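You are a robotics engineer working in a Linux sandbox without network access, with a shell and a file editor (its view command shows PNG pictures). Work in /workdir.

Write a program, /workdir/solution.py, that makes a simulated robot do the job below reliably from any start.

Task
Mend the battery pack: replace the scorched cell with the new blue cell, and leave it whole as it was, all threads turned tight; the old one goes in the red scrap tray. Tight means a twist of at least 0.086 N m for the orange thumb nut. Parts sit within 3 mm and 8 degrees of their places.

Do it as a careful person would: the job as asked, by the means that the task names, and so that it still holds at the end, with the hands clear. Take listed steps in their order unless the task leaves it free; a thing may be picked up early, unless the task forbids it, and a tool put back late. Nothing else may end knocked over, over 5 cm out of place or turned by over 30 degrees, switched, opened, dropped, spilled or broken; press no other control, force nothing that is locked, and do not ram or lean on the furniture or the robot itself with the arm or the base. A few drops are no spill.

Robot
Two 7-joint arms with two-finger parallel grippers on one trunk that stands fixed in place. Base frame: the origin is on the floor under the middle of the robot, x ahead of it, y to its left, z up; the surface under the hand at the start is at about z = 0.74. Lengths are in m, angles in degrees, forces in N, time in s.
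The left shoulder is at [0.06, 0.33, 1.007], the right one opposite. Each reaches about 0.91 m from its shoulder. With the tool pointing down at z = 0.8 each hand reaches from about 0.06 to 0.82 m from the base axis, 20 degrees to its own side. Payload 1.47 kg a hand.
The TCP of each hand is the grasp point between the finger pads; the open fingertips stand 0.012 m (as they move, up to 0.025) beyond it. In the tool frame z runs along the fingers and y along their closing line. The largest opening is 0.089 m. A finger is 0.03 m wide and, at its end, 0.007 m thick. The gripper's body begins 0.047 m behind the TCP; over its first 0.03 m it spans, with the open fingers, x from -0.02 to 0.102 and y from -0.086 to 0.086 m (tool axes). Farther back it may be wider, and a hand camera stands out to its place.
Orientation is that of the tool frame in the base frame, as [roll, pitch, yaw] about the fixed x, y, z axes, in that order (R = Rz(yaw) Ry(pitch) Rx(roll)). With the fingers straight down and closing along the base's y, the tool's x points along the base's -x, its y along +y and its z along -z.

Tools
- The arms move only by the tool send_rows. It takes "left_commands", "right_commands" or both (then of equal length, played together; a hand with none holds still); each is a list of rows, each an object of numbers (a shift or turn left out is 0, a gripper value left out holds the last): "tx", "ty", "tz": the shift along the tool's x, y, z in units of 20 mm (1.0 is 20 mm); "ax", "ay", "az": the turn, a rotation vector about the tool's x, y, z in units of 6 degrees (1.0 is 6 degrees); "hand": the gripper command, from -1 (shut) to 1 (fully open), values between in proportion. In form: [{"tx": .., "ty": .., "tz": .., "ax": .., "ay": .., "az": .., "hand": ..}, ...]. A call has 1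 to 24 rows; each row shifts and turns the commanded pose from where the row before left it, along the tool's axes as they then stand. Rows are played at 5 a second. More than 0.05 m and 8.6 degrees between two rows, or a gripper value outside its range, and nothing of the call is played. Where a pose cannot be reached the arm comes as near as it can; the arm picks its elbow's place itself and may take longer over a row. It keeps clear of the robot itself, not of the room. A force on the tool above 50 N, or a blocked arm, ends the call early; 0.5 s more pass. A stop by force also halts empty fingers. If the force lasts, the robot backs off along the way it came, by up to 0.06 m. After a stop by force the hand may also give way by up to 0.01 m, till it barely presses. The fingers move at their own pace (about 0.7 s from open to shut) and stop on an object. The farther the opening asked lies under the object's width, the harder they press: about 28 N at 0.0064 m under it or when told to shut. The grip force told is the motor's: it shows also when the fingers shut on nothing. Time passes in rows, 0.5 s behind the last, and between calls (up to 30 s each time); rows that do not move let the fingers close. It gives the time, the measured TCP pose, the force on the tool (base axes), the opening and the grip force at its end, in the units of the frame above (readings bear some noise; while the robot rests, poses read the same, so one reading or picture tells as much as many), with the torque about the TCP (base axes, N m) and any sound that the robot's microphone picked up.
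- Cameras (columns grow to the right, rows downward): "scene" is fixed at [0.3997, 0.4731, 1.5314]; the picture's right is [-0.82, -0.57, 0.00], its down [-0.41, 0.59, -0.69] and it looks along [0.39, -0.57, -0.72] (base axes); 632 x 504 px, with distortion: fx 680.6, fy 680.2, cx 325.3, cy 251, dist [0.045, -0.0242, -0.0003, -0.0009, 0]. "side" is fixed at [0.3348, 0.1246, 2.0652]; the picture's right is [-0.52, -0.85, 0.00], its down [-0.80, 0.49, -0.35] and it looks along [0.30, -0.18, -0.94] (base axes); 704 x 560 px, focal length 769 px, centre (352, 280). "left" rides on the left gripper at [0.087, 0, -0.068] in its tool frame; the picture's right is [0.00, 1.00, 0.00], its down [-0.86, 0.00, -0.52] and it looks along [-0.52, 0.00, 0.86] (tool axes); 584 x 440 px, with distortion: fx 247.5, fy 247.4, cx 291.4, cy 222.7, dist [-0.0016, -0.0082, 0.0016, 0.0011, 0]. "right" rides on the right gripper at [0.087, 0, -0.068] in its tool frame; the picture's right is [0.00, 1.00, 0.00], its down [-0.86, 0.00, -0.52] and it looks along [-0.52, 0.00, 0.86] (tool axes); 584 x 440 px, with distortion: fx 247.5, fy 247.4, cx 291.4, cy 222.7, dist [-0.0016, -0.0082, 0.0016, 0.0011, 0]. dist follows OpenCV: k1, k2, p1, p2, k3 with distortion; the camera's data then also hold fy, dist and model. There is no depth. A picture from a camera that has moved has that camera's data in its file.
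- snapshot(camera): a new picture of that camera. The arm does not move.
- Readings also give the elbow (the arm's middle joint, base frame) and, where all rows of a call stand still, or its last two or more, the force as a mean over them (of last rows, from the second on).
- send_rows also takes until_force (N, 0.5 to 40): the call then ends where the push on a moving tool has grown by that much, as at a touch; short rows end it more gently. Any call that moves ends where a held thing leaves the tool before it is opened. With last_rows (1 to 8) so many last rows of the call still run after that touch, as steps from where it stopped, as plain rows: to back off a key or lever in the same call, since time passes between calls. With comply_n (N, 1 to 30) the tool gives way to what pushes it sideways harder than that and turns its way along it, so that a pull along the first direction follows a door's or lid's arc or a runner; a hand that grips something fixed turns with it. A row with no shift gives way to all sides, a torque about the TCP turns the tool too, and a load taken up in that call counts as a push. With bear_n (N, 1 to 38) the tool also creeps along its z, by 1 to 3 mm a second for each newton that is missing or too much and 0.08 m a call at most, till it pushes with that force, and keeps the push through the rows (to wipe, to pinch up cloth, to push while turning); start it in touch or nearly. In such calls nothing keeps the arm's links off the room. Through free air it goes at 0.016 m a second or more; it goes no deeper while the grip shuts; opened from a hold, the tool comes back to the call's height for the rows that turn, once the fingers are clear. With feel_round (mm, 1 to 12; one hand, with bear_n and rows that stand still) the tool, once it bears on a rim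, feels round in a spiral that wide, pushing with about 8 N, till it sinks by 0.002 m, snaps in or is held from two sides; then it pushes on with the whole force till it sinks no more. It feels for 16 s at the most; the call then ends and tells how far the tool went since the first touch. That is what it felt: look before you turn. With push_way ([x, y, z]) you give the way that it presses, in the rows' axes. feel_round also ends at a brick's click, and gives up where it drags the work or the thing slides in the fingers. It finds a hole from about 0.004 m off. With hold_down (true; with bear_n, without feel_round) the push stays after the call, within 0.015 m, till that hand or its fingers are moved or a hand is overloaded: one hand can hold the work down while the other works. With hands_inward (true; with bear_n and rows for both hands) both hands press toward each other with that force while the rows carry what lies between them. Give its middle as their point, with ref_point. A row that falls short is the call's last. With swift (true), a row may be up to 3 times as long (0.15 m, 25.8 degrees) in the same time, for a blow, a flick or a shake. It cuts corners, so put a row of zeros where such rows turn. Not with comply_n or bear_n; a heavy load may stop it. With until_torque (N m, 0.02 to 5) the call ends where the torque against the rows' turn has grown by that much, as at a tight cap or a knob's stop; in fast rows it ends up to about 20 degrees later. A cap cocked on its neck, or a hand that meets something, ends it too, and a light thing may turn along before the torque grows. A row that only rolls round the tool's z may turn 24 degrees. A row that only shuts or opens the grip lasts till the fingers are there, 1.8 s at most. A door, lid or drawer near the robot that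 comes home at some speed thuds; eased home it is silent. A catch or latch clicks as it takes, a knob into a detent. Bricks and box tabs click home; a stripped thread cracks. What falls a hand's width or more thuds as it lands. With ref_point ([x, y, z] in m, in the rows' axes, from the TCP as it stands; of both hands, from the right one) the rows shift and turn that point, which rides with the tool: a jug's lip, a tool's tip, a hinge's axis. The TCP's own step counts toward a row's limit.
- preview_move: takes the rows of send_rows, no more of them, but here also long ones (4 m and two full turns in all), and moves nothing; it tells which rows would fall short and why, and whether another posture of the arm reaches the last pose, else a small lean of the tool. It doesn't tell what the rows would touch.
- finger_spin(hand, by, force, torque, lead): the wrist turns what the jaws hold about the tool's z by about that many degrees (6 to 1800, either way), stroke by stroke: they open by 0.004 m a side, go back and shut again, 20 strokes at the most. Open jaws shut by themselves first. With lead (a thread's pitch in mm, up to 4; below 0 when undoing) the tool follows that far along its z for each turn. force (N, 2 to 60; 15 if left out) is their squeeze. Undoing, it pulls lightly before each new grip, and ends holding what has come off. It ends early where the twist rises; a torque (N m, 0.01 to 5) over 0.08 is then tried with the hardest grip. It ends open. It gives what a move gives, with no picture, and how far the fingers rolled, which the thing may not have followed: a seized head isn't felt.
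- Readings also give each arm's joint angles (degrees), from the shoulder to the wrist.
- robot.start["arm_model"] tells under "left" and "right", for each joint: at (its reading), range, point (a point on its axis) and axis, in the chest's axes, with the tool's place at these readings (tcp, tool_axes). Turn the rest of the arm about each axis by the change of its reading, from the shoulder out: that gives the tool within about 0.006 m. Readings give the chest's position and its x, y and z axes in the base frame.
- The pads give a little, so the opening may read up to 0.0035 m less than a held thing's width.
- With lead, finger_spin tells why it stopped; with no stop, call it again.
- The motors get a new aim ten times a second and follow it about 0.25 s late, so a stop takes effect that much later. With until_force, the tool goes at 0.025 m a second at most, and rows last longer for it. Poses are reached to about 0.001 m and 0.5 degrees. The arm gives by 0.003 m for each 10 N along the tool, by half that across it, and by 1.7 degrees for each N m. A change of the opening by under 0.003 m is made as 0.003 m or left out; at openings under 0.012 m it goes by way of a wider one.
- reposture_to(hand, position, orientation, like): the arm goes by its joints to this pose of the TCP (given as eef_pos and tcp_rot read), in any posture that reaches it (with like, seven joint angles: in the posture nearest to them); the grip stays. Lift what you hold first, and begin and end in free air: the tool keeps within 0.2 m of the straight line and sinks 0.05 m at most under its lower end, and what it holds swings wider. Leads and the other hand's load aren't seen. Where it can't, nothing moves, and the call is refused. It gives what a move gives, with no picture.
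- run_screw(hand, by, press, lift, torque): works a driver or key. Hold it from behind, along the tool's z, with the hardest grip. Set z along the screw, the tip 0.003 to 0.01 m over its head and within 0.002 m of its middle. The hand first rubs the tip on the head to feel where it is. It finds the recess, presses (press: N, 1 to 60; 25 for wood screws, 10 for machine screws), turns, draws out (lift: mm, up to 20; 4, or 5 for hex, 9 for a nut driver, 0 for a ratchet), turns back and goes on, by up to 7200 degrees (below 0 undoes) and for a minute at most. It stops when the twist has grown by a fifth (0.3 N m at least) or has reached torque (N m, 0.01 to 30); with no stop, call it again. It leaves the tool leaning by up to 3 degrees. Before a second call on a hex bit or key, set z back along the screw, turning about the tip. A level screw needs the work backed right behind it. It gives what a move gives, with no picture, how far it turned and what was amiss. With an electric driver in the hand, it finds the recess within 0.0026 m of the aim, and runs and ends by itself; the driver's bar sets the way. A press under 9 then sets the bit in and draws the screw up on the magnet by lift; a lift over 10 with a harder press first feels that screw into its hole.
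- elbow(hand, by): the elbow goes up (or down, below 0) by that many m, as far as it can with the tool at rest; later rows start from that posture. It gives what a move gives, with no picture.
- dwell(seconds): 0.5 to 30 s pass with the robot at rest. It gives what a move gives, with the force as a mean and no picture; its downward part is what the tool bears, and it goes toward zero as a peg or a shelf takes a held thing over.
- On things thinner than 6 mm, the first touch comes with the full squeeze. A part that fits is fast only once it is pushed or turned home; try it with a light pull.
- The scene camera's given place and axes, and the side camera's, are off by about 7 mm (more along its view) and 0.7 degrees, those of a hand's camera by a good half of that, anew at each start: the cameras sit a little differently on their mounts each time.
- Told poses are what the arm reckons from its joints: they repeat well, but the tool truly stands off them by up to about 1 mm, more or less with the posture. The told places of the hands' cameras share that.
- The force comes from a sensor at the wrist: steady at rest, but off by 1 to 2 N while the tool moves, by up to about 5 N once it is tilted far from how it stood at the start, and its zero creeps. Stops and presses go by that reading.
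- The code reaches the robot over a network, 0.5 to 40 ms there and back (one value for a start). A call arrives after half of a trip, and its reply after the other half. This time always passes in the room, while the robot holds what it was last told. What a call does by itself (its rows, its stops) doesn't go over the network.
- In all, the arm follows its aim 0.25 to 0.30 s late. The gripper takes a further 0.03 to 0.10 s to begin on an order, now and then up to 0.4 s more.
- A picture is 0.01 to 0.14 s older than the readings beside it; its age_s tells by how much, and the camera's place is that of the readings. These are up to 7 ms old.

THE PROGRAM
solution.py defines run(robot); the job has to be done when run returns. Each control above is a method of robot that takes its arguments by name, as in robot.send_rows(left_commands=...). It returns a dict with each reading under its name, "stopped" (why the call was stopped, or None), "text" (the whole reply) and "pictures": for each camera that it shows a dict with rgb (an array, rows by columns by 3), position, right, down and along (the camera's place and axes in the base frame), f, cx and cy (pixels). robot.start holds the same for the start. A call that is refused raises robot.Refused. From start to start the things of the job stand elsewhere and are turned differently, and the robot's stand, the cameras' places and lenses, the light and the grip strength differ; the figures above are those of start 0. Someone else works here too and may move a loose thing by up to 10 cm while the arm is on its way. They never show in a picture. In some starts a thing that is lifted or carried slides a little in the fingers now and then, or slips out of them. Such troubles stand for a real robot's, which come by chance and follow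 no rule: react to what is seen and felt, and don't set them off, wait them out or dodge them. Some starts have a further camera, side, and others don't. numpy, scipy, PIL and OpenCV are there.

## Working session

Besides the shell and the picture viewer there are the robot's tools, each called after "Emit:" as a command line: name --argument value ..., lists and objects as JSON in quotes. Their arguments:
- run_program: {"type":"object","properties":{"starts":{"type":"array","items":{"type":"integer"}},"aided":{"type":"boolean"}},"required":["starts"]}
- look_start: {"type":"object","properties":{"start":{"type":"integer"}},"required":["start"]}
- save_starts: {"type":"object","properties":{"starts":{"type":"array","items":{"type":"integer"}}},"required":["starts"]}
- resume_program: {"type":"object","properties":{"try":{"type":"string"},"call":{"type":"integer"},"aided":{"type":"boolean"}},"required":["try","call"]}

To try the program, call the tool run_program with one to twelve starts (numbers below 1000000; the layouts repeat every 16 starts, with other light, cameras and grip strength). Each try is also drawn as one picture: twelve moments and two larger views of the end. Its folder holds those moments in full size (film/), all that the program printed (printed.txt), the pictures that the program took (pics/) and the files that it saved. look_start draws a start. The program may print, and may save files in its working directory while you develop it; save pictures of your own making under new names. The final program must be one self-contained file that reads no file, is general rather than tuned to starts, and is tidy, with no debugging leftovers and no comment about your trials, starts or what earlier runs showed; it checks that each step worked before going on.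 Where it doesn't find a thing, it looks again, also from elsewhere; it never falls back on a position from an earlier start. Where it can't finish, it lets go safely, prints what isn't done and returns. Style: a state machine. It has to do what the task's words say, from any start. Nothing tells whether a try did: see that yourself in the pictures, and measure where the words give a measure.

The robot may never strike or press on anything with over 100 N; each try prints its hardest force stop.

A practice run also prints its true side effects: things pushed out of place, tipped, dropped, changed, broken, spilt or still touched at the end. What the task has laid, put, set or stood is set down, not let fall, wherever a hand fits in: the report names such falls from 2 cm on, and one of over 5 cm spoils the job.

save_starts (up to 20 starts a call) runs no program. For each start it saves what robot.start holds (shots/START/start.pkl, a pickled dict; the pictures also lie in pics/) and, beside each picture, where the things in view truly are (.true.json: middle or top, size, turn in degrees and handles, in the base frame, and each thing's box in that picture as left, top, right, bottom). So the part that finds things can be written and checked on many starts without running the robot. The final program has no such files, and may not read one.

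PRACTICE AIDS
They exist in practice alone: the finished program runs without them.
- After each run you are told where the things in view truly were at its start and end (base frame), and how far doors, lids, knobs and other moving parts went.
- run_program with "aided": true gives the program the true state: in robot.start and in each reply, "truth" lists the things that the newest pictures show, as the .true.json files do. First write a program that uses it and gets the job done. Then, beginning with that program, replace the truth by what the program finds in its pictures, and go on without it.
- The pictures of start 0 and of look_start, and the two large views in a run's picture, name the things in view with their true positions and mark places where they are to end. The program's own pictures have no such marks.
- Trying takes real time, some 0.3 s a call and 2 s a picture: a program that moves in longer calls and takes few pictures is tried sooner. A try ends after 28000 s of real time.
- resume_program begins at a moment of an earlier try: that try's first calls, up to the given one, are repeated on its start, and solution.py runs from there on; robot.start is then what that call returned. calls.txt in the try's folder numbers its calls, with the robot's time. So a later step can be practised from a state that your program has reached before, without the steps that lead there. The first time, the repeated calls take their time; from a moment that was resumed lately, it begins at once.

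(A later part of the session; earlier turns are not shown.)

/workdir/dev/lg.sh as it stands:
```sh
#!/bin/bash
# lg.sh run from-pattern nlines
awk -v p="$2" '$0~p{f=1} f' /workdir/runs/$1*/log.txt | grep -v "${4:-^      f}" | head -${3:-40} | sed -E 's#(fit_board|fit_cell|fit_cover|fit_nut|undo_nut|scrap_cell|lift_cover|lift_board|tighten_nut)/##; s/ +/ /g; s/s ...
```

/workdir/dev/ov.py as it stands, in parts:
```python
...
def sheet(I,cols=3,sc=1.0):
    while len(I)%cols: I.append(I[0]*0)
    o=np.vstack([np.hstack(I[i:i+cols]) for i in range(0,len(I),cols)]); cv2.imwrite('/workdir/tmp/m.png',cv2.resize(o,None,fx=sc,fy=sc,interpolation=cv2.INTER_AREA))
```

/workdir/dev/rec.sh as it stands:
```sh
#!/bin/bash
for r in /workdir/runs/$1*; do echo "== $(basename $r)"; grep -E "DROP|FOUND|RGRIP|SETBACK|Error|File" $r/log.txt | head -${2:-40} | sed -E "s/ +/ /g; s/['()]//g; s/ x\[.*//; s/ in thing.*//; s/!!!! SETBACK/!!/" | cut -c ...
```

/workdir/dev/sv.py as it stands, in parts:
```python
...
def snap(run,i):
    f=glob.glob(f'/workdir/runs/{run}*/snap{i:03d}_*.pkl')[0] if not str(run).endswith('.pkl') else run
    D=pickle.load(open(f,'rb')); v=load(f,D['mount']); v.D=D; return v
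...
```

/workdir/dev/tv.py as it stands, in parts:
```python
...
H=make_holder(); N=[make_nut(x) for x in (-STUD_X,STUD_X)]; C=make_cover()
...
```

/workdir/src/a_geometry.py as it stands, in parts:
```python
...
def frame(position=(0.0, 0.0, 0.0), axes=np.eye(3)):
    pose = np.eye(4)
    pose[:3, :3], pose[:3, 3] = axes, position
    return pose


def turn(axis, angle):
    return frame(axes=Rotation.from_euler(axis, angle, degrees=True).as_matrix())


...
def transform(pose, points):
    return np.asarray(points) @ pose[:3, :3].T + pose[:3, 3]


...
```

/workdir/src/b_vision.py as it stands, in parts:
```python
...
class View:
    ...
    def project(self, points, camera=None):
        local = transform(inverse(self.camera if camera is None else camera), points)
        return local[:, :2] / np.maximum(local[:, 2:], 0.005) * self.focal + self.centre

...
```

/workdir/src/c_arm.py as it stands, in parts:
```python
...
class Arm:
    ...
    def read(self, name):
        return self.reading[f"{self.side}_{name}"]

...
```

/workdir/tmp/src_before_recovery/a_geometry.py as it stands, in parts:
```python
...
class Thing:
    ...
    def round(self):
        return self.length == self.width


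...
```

Emit:
run_program --starts '[28,29,30]' --aided true

```text
start 28: the program ran to its end; ended at 510 s after 283 calls; force stops 0; side effects: none; picture: runs/030_start28/film.png
truly, at the start (base frame, m): cell holder middle [0.576, -0.088, 0.795], turned -93.0 degrees; blue cell middle [0.501, 0.074, 0.776], turned -37.0 degrees; pack cover middle [0.576, -0.088, 0.796], turned -93.0 degrees; orange thumb nut middle [0.579, -0.021, 0.846], turned -93.0 degrees; orange thumb nut middle [0.573, -0.155, 0.846], turned -93.0 degrees; red scrap tray top [0.649, -0.269, 0.744], turned -93.0 degrees; red scrap tray middle [0.649, -0.269, 0.752], turned -93.0 degrees; pack parts tray middle [0.602, 0.146, 0.748], turned -89.0 degrees
truly, at the end (base frame, m): cell holder middle [0.576, -0.088, 0.795], turned -93.0 degrees; blue cell middle [0.501, 0.074, 0.776], turned -37.0 degrees; pack cover middle [0.576, -0.088, 0.796], turned -93.0 degrees; orange thumb nut middle [0.579, -0.021, 0.846], turned -93.0 degrees; orange thumb nut middle [0.573, -0.155, 0.846], turned -93.0 degrees; red scrap tray top [0.649, -0.269, 0.744], turned -93.0 degrees
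Setback while calibrating the hand cameras: the views of the pack don't agree.
Setback while calibrating the hand cameras: the views of the pack don't agree.
Setback while calibrating the hand cameras: the views of the pack don't agree.
Setback while calibrating the hand cameras: the views of the pack don't agree.
Setback while calibrating the hand cameras: the views of the pack don't agree.
Setback while calibrating the hand cameras: the views of the pack don't agree.
Setback while calibrating the hand cameras: the views of the pack don't agree.
Setback while calibrating the hand cameras: the views of the pack don't agree.
Not done: calibrating the hand cameras; taking the thumb nuts off; lifting the cover off; lifting the contact board off; finding the scorched cell; putting the scorched cell in the scrap tray; fitting the new cell; refitting the contact board; refitting the cover; putting the thumb nuts back on; tightening the thumb nuts; checking the mended pack.
calls [283, 124]

start 29: the program ran to its end; ended at 937 s after 596 calls; force stops 0; side effects: none; picture: runs/030_start29/film.png
truly, at the start (base frame, m): cell holder middle [0.543, 0.06, 0.795], turned -116.0 degrees; blue cell middle [0.499, 0.368, 0.776], turned 131.0 degrees; pack cover middle [0.543, 0.06, 0.796], turned -116.0 degrees; orange thumb nut middle [0.572, 0.12, 0.846], turned -116.0 degrees; orange thumb nut middle [0.514, -0.001, 0.846], turned -116.0 degrees; red scrap tray top [0.631, -0.138, 0.744], turned -73.0 degrees; red scrap tray middle [0.631, -0.138, 0.752], turned -73.0 degrees; orange workshop t-shirt middle [0.609, -0.439, 0.776], its own corners (two of the hem, then the upper outer ends) [[0.613, -0.358, 0.742], [0.632, -0.434, 0.741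], [0.511, -0.455, 0.741], [0.682, -0.378, 0.743]], the middle of its top edge [0.557, -0.529, 0.742], 17% lying open; battery pack leaflet middle [0.828, -0.046, 0.873], turned -91.0 degrees
truly, at the end (base frame, m): cell holder middle [0.543, 0.059, 0.795], turned -116.0 degrees; blue cell middle [0.563, 0.1, 0.788], turned -116.0 degrees; blue cell middle [0.553, 0.08, 0.788], turned -116.0 degrees; blue cell middle [0.543, 0.059, 0.788], turned -116.0 degrees; blue cell middle [0.532, 0.038, 0.788], turned -27.0 degrees; blue cell middle [0.523, 0.018, 0.788], turned -116.0 degrees; contact board middle [0.543, 0.06, 0.826], turned -116.0 degrees; pack cover middle [0.368, 0.24, 0.78], turned -154.0 degrees; orange thumb nut middle [0.385, 0.159, 0.75], turned -107.0 degrees; orange thumb nut middle [0.4, -0.031, 0.75], turned 120.0 degrees; scorched cell middle [0.63, -0.137, 0.776], turned -31.0 degrees; red scrap tray top [0.631, -0.138, 0.744], turned -73.0 degrees; orange workshop t-shirt middle [0.609, -0.439, 0.776], its own corners (two of the hem, then the upper outer ends) [[0.613, -0.358, 0.742], [0.632, -0.434, 0.741], [0.511, -0.455, 0.741], [0.682, -0.378, 0.743]], the middle of its top edge [0.557, -0.529, 0.742], 17% lying open; pack parts tray middle [0.605, 0.324, 0.748], turned -86.0 degrees
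Setback while lifting the cover off: the cover slipped out of the fingers.
Setback while lifting the cover off: the cover slipped out of the fingers.
Setback while standing a part up again: the cover lies where no hand can get at it.
Setback while lifting the contact board off: the contact board slipped out of the fingers.
Setback while lifting the contact board off: the contact board slipped out of the fingers.
Setback while putting the scorched cell in the scrap tray: the scorched cell slipped out of the fingers.
Setback while putting the scorched cell in the scrap tray: the scorched cell slipped out of the fingers.
Setback while refitting the contact board: the contact board isn't standing where it was.
Setback while refitting the cover: the right hand didn't get where it was sent.
Setback while refitting the cover: the right hand didn't get where it was sent.
Setback while refitting the cover: the right hand didn't get where it was sent.
Setback while refitting the cover: the right hand didn't get where it was sent.
Setback while refitting the cover: the right hand didn't get where it was sent.
Setback while refitting the cover: the right hand didn't get where it was sent.
Setback while refitting the cover: the right hand didn't get where it was sent.
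Setback while refitting the cover: the right hand didn't get where it was sent.
Not done: refitting the cover; putting the thumb nuts back on; tightening the thumb nuts; checking the mended pack.
calls [596, 136]

start 30: the program ran to its end; ended at 834 s after 504 calls; force stops 0; side effects: none; picture: runs/030_start30/film.png
truly, at the start (base frame, m): cell holder middle [0.612, -0.008, 0.795], turned -57.0 degrees; blue cell middle [0.633, 0.187, 0.776], turned 177.0 degrees; pack cover middle [0.612, -0.008, 0.796], turned -57.0 degrees; orange thumb nut middle [0.575, 0.048, 0.846], turned -57.0 degrees; orange thumb nut middle [0.649, -0.064, 0.846], turned -57.0 degrees; red scrap tray top [0.649, -0.192, 0.744], turned -98.0 degrees; red scrap tray middle [0.649, -0.192, 0.752], turned -98.0 degrees; pack parts tray middle [0.648, 0.277, 0.748], turned -84.0 degrees
truly, at the end (base frame, m): cell holder middle [0.612, -0.009, 0.795], turned -57.0 degrees; blue cell middle [0.587, 0.029, 0.788], turned -57.0 degrees; blue cell middle [0.6, 0.01, 0.788], turned -57.0 degrees; blue cell middle [0.612, -0.009, 0.788], turned -57.0 degrees; blue cell middle [0.633, 0.187, 0.776], turned 177.0 degrees; blue cell middle [0.637, -0.048, 0.789], turned -57.0 degrees; contact board middle [0.432, -0.032, 0.745], turned -150.0 degrees; pack cover middle [0.433, -0.191, 0.78], turned 155.0 degrees; orange thumb nut middle [0.464, 0.079, 0.75], turned -56.0 degrees; orange thumb nut middle [0.463, -0.111, 0.75], turned -167.0 degrees; scorched cell middle [0.631, -0.029, 0.795], turned -58.0 degrees; red scrap tray top [0.649, -0.192, 0.744], turned -98.0 degrees
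Setback while lifting the cover off: the cover slipped out of the fingers.
Setback while lifting the contact board off: the contact board slipped out of the fingers.
Setback while lifting the contact board off: the contact board slipped out of the fingers.
Setback while putting the scorched cell in the scrap tray: the scorched cell slipped out of the fingers.
Setback while standing a part up again: the scorched cell lies where no hand can get at it.
Setback while standing a part up again: the scorched cell lies where no hand can get at it.
Setback while standing a part up again: the scorched cell lies where no hand can get at it.
Setback while standing a part up again: the scorched cell lies where no hand can get at it.
Setback while standing a part up again: the scorched cell lies where no hand can get at it.
Setback while standing a part up again: the scorched cell lies where no hand can get at it.
Setback while standing a part up again: the scorched cell lies where no hand can get at it.
Setback while standing a part up again: the scorched cell lies where no hand can get at it.
Not done: putting the scorched cell in the scrap tray; fitting the new cell; refitting the contact board; refitting the cover; putting the thumb nuts back on; tightening the thumb nuts; checking the mended pack.
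calls [504, 135]
```

```bash
cd /workdir; grep -E "f sup|fit cell" runs/030_start28/log.txt | head -12 | sed -E 's/ +/ /g' | cut -c1-170; grep -m30 SNAP runs/030_start28/log.txt | awk '{print $3,$4}' | tr '\n' ' '; echo; dev/rec.sh 030_start29 30; W=250 dev/lg.sh 030_start29 "fit_cover" 16; dev/rec.sh 030_start30 14
```

```text
 fit cell holder 1 sup 0.78 vis 0.57 [ 949.8 -330.4 736.7] yaw -91.6 TRUE-ERR [ 373.81 -242.44 -2.8 ] yaw 1.4 tilt 0
 f sup 0.02 vis 0.50 [ 4.56 16.23 -0.02] [0.01 0. 4.21] mount [105.71 -7.69 -51.72]
 f sup 0.01 vis 0.71 [ 3.96 -2.27 -0.02] [ 0. -0. 1.33] mount [103.53 -8.31 -46.74]
 fit cell holder 1 sup 0.00 vis 0.53 [ 949.8 -330.4 740. ] yaw -91.6 TRUE-ERR [ 373.81 -242.44 0.5 ] yaw 1.4 tilt 0
 fit cell holder 1 sup 0.00 vis 0.36 [ 949.8 -330.4 740. ] yaw -91.6 TRUE-ERR [ 373.81 -242.44 0.5 ] yaw 1.4 tilt 0
 fit cell holder 1 sup 0.15 vis 0.56 [ 938.6 -338.6 739.7] yaw -102.3 TRUE-ERR [ 362.61 -250.59 0.24] yaw -9.3 tilt 0
 fit cell holder 1 sup 0.06 vis 0.13 [ 961.2 -338.4 740.3] yaw -92.9 TRUE-ERR [ 385.16 -250.42 0.81] yaw 0.1 tilt 0
 fit cell holder 1 sup 0.00 vis 0.20 [ 949.8 -330.4 740. ] yaw -91.6 TRUE-ERR [ 373.81 -242.44 0.5 ] yaw 1.4 tilt 0
 fit cell holder 1 sup 0.00 vis 0.00 [ 949.8 -330.4 740. ] yaw -91.6 TRUE-ERR [ 373.81 -242.44 0.5 ] yaw 1.4 tilt 0
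 fit cell holder 1 sup 0.00 vis 0.00 [ 949.8 -330.4 740. ] yaw -91.6 TRUE-ERR [ 373.81 -242.44 0.5 ] yaw 1.4 tilt 0
 fit cell holder 1 sup 0.81 vis 0.54 [ 949.6 -329.9 736.5] yaw -91.5 TRUE-ERR [ 373.55 -241.86 -2.99] yaw 1.5 tilt 0
 f sup 0.00 vis 0.69 [ -1.33 -10.38 0.04] [ -0.25 -0.25 -71.69] mount [ 78.98 16.83 -68.16]
0 survey/look_from/look 1 survey/look_from/look 2 survey/look_from/look 3 survey/look_from/look 4 calibrate/calibrate/look_from/look 5 calibrate/calibrate/look_from/look 6 calibrate/calibrate/look_from/look 7 calibrate/calibrate/look_from/look 8 calibrate/calibrate/look_from/look 9 calibrate/calibrate/look_from/look 10 calibrate/calibrate/look_from/look 11 calibrate/calibrate/search/look_from/look 12 calibrate/calibrate/search/look_from/look 13 calibrate/calibrate/search/look_from/look 14 calibrate/calibrate/search/look_from/look 15 calibrate/calibrate/search/look_from/look 16 calibrate/calibrate/search/look_from/look 17 calibrate/calibrate/search/look_from/look 18 calibrate/calibrate/search/look_from/look 19 calibrate/calibrate/look_from/look 20 calibrate/calibrate/look_from/look 21 calibrate/calibrate/look_from/look 22 calibrate/calibrate/look_from/look 23 calibrate/calibrate/look_from/look 24 calibrate/calibrate/look_from/look 25 calibrate/calibrate/look_from/look 26 calibrate/calibrate/search/look_from/look 27 calibrate/calibrate/search/look_from/look 28 calibrate/calibrate/search/look_from/look 29 calibrate/calibrate/search/look_from/look 
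== 030_start29
>>>> DROP at lift cover h 83
!! the cover slipped out of the fingers
 FOUND cover PACK, mid [543. 60. 795.] err [-0.48 -0.31 -0.72] tilt 0 true tilt 0,
>>>> DROP at lift cover h 61
!! the cover slipped out of the fingers
 FOUND cover ASKEW, mid [546. 68. 821.] err [ 0.93 6.76 12.95] tilt 50 true tilt 5,
!! the cover lies where no hand can get at it
 FOUND cover ASKEW, mid [545. 60. 807.] err [-0.35 -0.9 -0.71] tilt 5 true tilt 5,
 RGRIP cover left cost 0.03 span 0.039 top [0. 0. 1.] pitch 0 heading -117
>>>> DROP at lift contact board h 28
!! the contact board slipped out of the fingers
 FOUND contact board PACK, mid [541. 58. 826.] err [-0.55 -0.72 -0.13] tilt 1 true tilt 0,
>>>> DROP at lift contact board h 30
!! the contact board slipped out of the fingers
 FOUND contact board PACK, mid [542. 59. 826.] err [-0.68 -0.16 0.09] tilt 0 true tilt 0,
>>>> DROP at lift scorched cell h 67
!! the scorched cell slipped out of the fingers
>>>> DROP at lift scorched cell h 46
!! the scorched cell slipped out of the fingers
!! the contact board isnt standing where it was
 FOUND contact board TABLE, mid [397. 17. 745.] err [-0.53 -0.62 0.03] tilt 0 true tilt 0,
!! the right hand didnt get where it was sent
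!! the right hand didnt get where it was sent
!! the right hand didnt get where it was sent
!! the right hand didnt get where it was sent
!! the right hand didnt get where it was sent
!! the right hand didnt get where it was sent
!! the right hand didnt get where it was sent
!! the right hand didnt get where it was sent
#579 t916 r refit/install/take_to/take/reach_for/fingers n1 [0.4748, 0.0919, 0.9203] [179.8, 0.0, 64.7] F[1.0, 0.3, -0.6] Mz0.01 w0.0621 g0.1 q=20,28,31,90,-16,65,-9 ey=-0.24
#580 t919 r refit/install/take_to/take/reach_for/close_in/travel/move n15 [0.3853, 0.2158, 0.9034] [179.7, 0.3, -26.7] err [ 17.03 -24.81 3.37] F[0.7, 0.5, -0.8] Mz0.01 w0.0621 g0.1 q=48,37,15,76,-9,67,91 ey=-0.16
!!!! SETBACK the right hand didn't get where it was sent
#581 t920 r refit/install/take_to/take/reach_for/fingers n1 [0.3853, 0.2156, 0.9037] [179.8, 0.3, -26.6] F[0.7, 0.5, -0.9] Mz0.0 w0.0621 g0.0 q=48,36,15,76,-9,67,91 ey=-0.16
#582 t920 r refit/install/take_to/take/reach_for/close_in/travel/move n4 [0.3853, 0.2156, 0.9037] [179.8, 0.3, -26.6] err [ 17.03 -25.01 3.67] F[0.8, 0.3, -1.0] Mz0.01 w0.0621 g0.0 q=48,36,15,76,-9,67,91 ey=-0.16
!!!! SETBACK the right hand didn't get where it was sent
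#583 t921 r refit/install/take_to/take/reach_for/fingers n1 [0.3853, 0.2156, 0.9037] [179.8, 0.3, -26.6] F[0.6, 0.3, -1.0] Mz0.01 w0.0621 g0.1 q=48,36,15,76,-9,67,91 ey=-0.16
#584 t922 r refit/install/take_to/take/reach_for/close_in/travel/move n4 [0.3853, 0.2156, 0.9037] [179.8, 0.3, -26.6] err [ 17.03 -25.01 3.67] F[0.8, 0.4, -0.8] Mz0.01 w0.0621 g0.2 q=48,36,15,76,-9,67,91 ey=-0.16
!!!! SETBACK the right hand didn't get where it was sent
#585 t923 r refit/install/take_to/take/reach_for/fingers n1 [0.3853, 0.2156, 0.9037] [179.8, 0.3, -26.6] F[0.8, 0.4, -1.0] Mz0.01 w0.0621 g0.1 q=48,36,15,76,-9,67,91 ey=-0.16
#586 t924 r refit/install/take_to/take/reach_for/close_in/travel/move n4 [0.3853, 0.2156, 0.9037] [179.8, 0.3, -26.6] err [ 17.03 -25.01 3.67] F[0.5, 0.3, -0.5] Mz0.0 w0.0621 g0.0 q=48,36,15,76,-9,67,91 ey=-0.16
!!!! SETBACK the right hand didn't get where it was sent
#587 t924 r refit/install/take_to/take/reach_for/fingers n1 [0.3853, 0.2156, 0.9037] [179.8, 0.3, -26.6] F[0.6, 0.5, -0.9] Mz0.0 w0.0621 g0.0 q=48,36,15,76,-9,67,91 ey=-0.16
#588 t925 r refit/install/take_to/take/reach_for/close_in/travel/move n4 [0.3853, 0.2156, 0.9037] [179.8, 0.3, -26.6] err [ 17.03 -25.01 3.67] F[0.7, 0.4, -1.0] Mz0.01 w0.0621 g0.0 q=48,36,15,76,-9,67,91 ey=-0.16
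!!!! SETBACK the right hand didn't get where it was sent
#589 t926 r refit/install/take_to/take/reach_for/fingers n1 [0.3853, 0.2156, 0.9037] [179.8, 0.3, -26.6] F[0.8, 0.5, -1.0] Mz0.01 w0.0621 g0.1 q=48,36,15,76,-9,67,91 ey=-0.16
== 030_start30
>>>> DROP at lift cover h 89
!! the cover slipped out of the fingers
 FOUND cover ASKEW, mid [613. -10. 813.] err [ 0.57 1.05 -0.81] tilt 6 true tilt 7,
 RGRIP cover right cost 0.06 span 0.039 top [-0. 0. 1.] pitch 0 heading -56
>>>> DROP at lift contact board h 26
!! the contact board slipped out of the fingers
 FOUND contact board PACK, mid [612. -9. 826.] err [-0.51 -0.04 -0.42] tilt 0 true tilt 0,
>>>> DROP at lift contact board h 27
!! the contact board slipped out of the fingers
 FOUND contact board PACK, mid [612. -9. 826.] err [-0.09 -0.18 -0.48] tilt 0 true tilt 0,
>>>> DROP at lift scorched cell h 63
!! the scorched cell slipped out of the fingers
 FOUND scorched cell ASKEW, mid [631. -29. 794.] err [ 0.27 -0.08 -1. ] tilt 12 true tilt 13,
!! the scorched cell lies where no hand can get at it
```

```bash
cd /workdir; grep -n "SNAP" runs/030_start30/log.txt | sed -n '68,80p' | awk '{print $3,$4}' | tr '\n' ' '; cat > tmp/a.py <<'E'
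exec(open('/workdir/dev/sv.py').read())
I=[]
for i in (0,1,2,3):
    v=snap('030_start28',i); I.append(v.raw[:,:,::-1].copy())
    T=frame((0.9498,-0.3304,0.7367))@turn('z',-91.6)
    for q in v.project(transform(T,H.pieces[0].points)): cv2.circle(I[-1],tuple(np.round(q).astype(int)),1,(255,0,255),-1)
import re
L=[int(m.group(1)) for m in re.finditer(r'SNAP (\d+) find_part/find/look_round',open('runs/030_start30/log.txt').read())]
for i in L[-4:-2]: I.append(snap('030_start30',i).raw[:,:,::-1])
sheet(I,3)
E
python tmp/a.py
```

```text
67 lift_board/park/set_down/look 68 inspect_cells/cell_tops/look_from/look 69 scrap_cell/take_to/take/reach_for/close_in/look 70 scrap_cell/take_to/take/reach_for/close_in/look 71 find_part/find/rough_poses/look_round/look_from/look 72 find_part/find/rough_poses/look_round/look_from/look 73 find_part/find/rough_poses/look_round/look_from/look 74 find_part/find/rough_poses/look_round/look_from/look 75 find_part/find/look_round/look_from/look 76 find_part/find/look_round/look_from/look 77 find_part/find/look_round/look_from/look 78 find_part/find/look_round/look_from/look 79 find_part/find/rough_poses/look_round/look_from/look 
```

View /workdir/tmp/m.png

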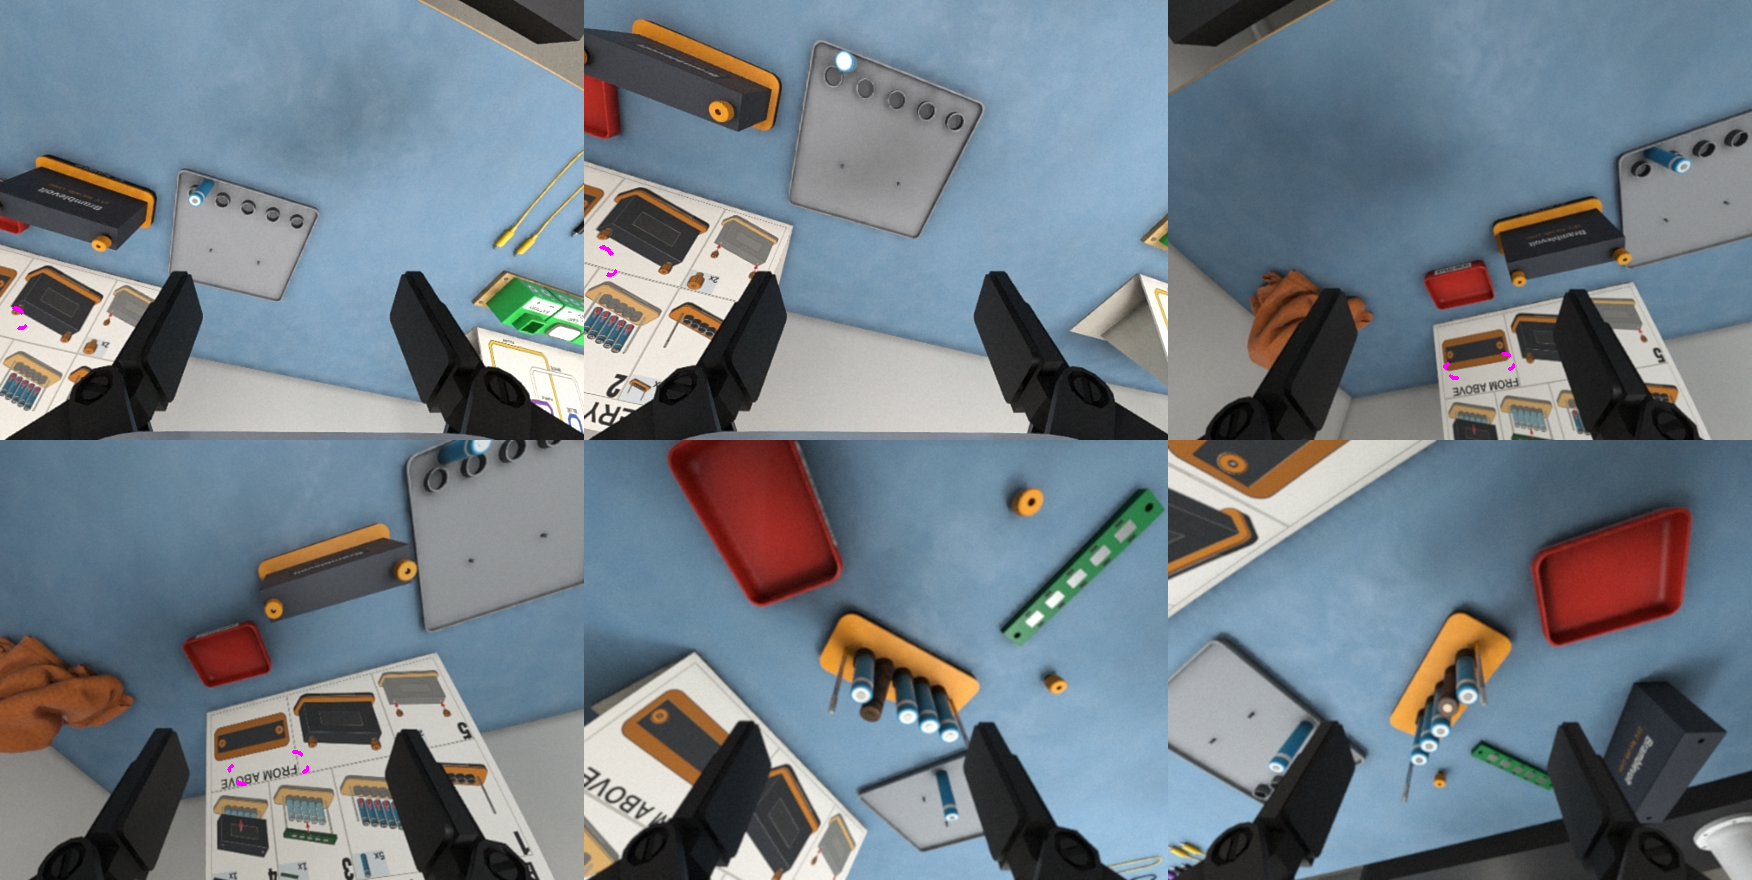

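```bash
cd /workdir; grep -n -B30 -m1 "grasp scorched cell change \[-6" runs/029_start16/log.txt | grep -E "f sup|SNAP" | sed -E 's/ +/ /g' | cut -c1-90 | tail -29 | awk '{printf "%s %s %s %s|", $4,$7,$8,$9}'; echo; grep -n -B30 -m1 "grasp scorched cell change \[-6" runs/029_start16/log.txt | grep SNAP;  cat > tmp/a.py <<'E'
import re,glob,numpy as np
R=[]
for f in glob.glob('/workdir/runs/0[23]*/log.txt'):
    for l in open(f):
        m=re.match(r'#\d+ t\d+ (\w) (\S+/move) n\d+ \[([^\]]*)\] \[([^\]]*)\] err \[([^\]]*)\].*ey=(\S+)',l)
        if m:
            p=np.array(eval(m.group(3))); e=np.linalg.norm([float(x) for x in m.group(5).split()]); sg=1 if m.group(1)=='l' else -1
            R.append((np.degrees(np.arctan2(0.33-sg*p[1],p[0]-0.06)),p[0],sg*p[1],p[2],sg*float(m.group(6)),e,eval(m.group(4))[2]*sg))
R=np.array(R); ok=R[R[:,5]<3]; ok=ok[np.argsort(-ok[:,0])]
np.set_printoptions(precision=2,suppress=True); print(ok[:60:5]); print('lowest elbow y', np.sort(ok[:,4])[:10])
E
python tmp/a.py
```

```text
0.67 [ 0.17 -0.11|0.72 [-0.85 -0.13 -0.02]|0.70 [ 2.1 -0.13|0.70 [ 4.92 -0.14|0.72 [-0.84 -0.13 -3.86]|0.67 [ 0.17 -0.11|0.67 [ 3.1 -0.1|0.69 [-3.03 -0.13 -4.25]|0.69 [ 0.17 -0.1|0.69 [-0.15 -0.12 1.88]|0.72 [-9.62 -0.08 2.41]|0.70 [-6.3 -0.09 2.48]|0.70 [-2.86 -0.11 2.41]|0.76 [-10.01 -0.09 -0.78]|0.72 [-6.64 -0.07 -0.85]|0.70 [-2.93 -0.09 -1.29]|0.63 [-12.85 0.01 0.04]|0.65 [-10.24 -0.03 1.23]|0.62 [-6.73 -0.06 1.17]|0.29 [-5.9 0.01 -0.53]|0.60 [-9.42 -0.03 -3.93]|0.61 [-7.19 -0.04 -2.08]|0.29 [-6.62 0.03 -3.12]|0.62 [-9.98 -0.04 -6.81]|0.60 [-7.31 -0.03 -5.76]|0.16 [-5.97 0.03 -6.24]|0.34 [-5.5 0. -7.36]|0.30 [-4.2 0. -5.68]|
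[[  59.25    0.38   -0.22    0.98    0.16    0.9    26.6 ]
 [  51.61    0.41   -0.11    1.      0.3     2.27  -88.1 ]
 [  49.86    0.44   -0.12    0.94    0.23    1.01  -93.6 ]
 [  46.9     0.4    -0.03    0.78    0.25    0.81 -154.6 ]
 [  46.84    0.4    -0.03    0.9     0.29    0.63 -155.4 ]
 [  46.77    0.4    -0.03    0.8     0.25    0.5  -120.4 ]
 [  46.27    0.51   -0.14    0.92    0.23    1.12  -93.4 ]
 [  46.16    0.5    -0.13    0.97    0.2     0.85 -157.8 ]
 [  45.9     0.4    -0.02    0.9     0.29    0.64  -80.  ]
 [  45.57    0.48   -0.09    0.92    0.24    0.95  -64.5 ]
 [  45.51    0.44   -0.06    0.92    0.28    1.21  -92.2 ]
 [  45.43    0.44   -0.06    0.92    0.24    0.95   87.5 ]]
lowest elbow y [0.11 0.11 0.12 0.12 0.12 0.13 0.13 0.14 0.14 0.14]
```

```bash
cd /workdir; grep -n -B8 -m1 "isn't standing" runs/030_start29/log.txt | sed -E 's/ +/ /g' | cut -c1-170; grep -n "fit contact board" runs/030_start29/log.txt | head -3 | sed -E 's/ +/ /g'| cut -c1-170; grep -n -B22 -m1 "tilt 50 true" runs/030_start29/log.txt | grep -E "cand|f sup|seated" | sed -E 's/ +/ /g' | cut -c1-120;  grep -n -B12 -m1 "tilt 50 true" runs/030_start29/log.txt | grep SNAP
```

```text
699-#530 SNAP 120 fit_board/refit/install/take_to/take/reach_for/close_in/look
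700- fit contact board 2 sup 0.00 vis 1.00 [368.8 79.8 740. ] yaw -30.2 TRUE-ERR [-26.15 54.75 0.01] yaw -0.2 tilt 0
701-#531 t837 l fit_board/refit/install/take_to/take/reach_for/fingers n1 [0.3684, 0.0804, 0.7899] [-179.9, 0.0, -30.3] F[0.0, -1.1, 0.8] Mz0.0 w0.0464 g0.1 q=22,5,16,144
702-#532 t839 l fit_board/refit/install/take_to/take/reach_for/close_in/travel/rise_to/move n6 [0.3684, 0.0806, 0.8987] [-179.9, 0.0, -30.3] err [ 0. 0.2 -0.33] F[0.3, -0
703-#533 t841 l fit_board/refit/install/take_to/take/reach_for/close_in/travel/move n10 [0.3693, 0.08, 0.8988] [-179.8, 0.1, 40.0] err [ 0.42 0.22 -0.2 ] F[0.1, -0.9, 0.5
704-#534 SNAP 121 fit_board/refit/install/take_to/take/reach_for/close_in/look
705- fit contact board 1 sup 0.00 vis 1.00 [368.9 79.8 740. ] yaw -30.2 TRUE-ERR [-29.12 61.78 -0. ] yaw -1.2 tilt 0
706- fit contact board 1 sup 0.58 vis 1.00 [397. 17. 740.] yaw -30.1 TRUE-ERR [-0.95 -1.03 0.01] yaw -1.1 tilt 0
707:!!!! SETBACK the contact board isn't standing where it was
521: fit contact board 1 sup 1.00 vis 1.00 [368.8 78.9 740.1] yaw -30.3 TRUE-ERR [-0.19 -1.08 0.05] yaw -0.3 tilt 0
696: fit contact board 1 sup 0.87 vis 1.00 [368.9 79.8 740. ] yaw -30.2 TRUE-ERR [-0.12 -0.22 0.01] yaw -0.2 tilt 0
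700: fit contact board 2 sup 0.00 vis 1.00 [368.8 79.8 740. ] yaw -30.2 TRUE-ERR [-26.15 54.75 0.01] yaw -0.2 tilt 0
318- f sup 0.89 vis 1.00 [ -5.95 1.95 -10.97] [-2.84 -4.13 0.95] 
319- f sup 0.90 vis 1.00 [-5.94 1.91 -5.98] [-2.83 -4.12 0.95] 
320- seated cover None
321- cand cover mid [546. 66. 825.] err [ 1.34 4.91 16.74] tilt 128 true tilt 5
322- cand cover mid [547. 67. 826.] err [ 2.05 5.84 18.31] tilt 128 true tilt 5
331- f sup 0.19 vis 0.98 [-0.07 -4.01 4.85] [-1.02 0.93 0.67] 
332- f sup 0.33 vis 1.00 [-4.97 -3.83 5.36] [ 6.57 -1.76 1.89] 
333- f sup 0.22 vis 0.93 [ 0.52 -3.46 8.56] [-5.09 -3.33 3.65] 
334- f sup 0.41 vis 0.98 [-1.9 -3.84 6.92] [5.94 0.46 1.05] 
335- f sup 0.42 vis 0.94 [-1.22 -4.19 15.03] [-6.21 -0.06 4.2 ] 
336- f sup 0.40 vis 0.96 [-14.74 -7.02 9.68] [ 5.62 -15.47 4.31] 
337- f sup 0.41 vis 0.94 [ -6.13 -10.35 24.37] [-5.87 0.94 8.99] 
326-#265 SNAP 45 find_part/find/look_round/look_from/look
328-#267 SNAP 46 find_part/find/look_round/look_from/look
330-#269 SNAP 47 find_part/find/look_round/look_from/look
```

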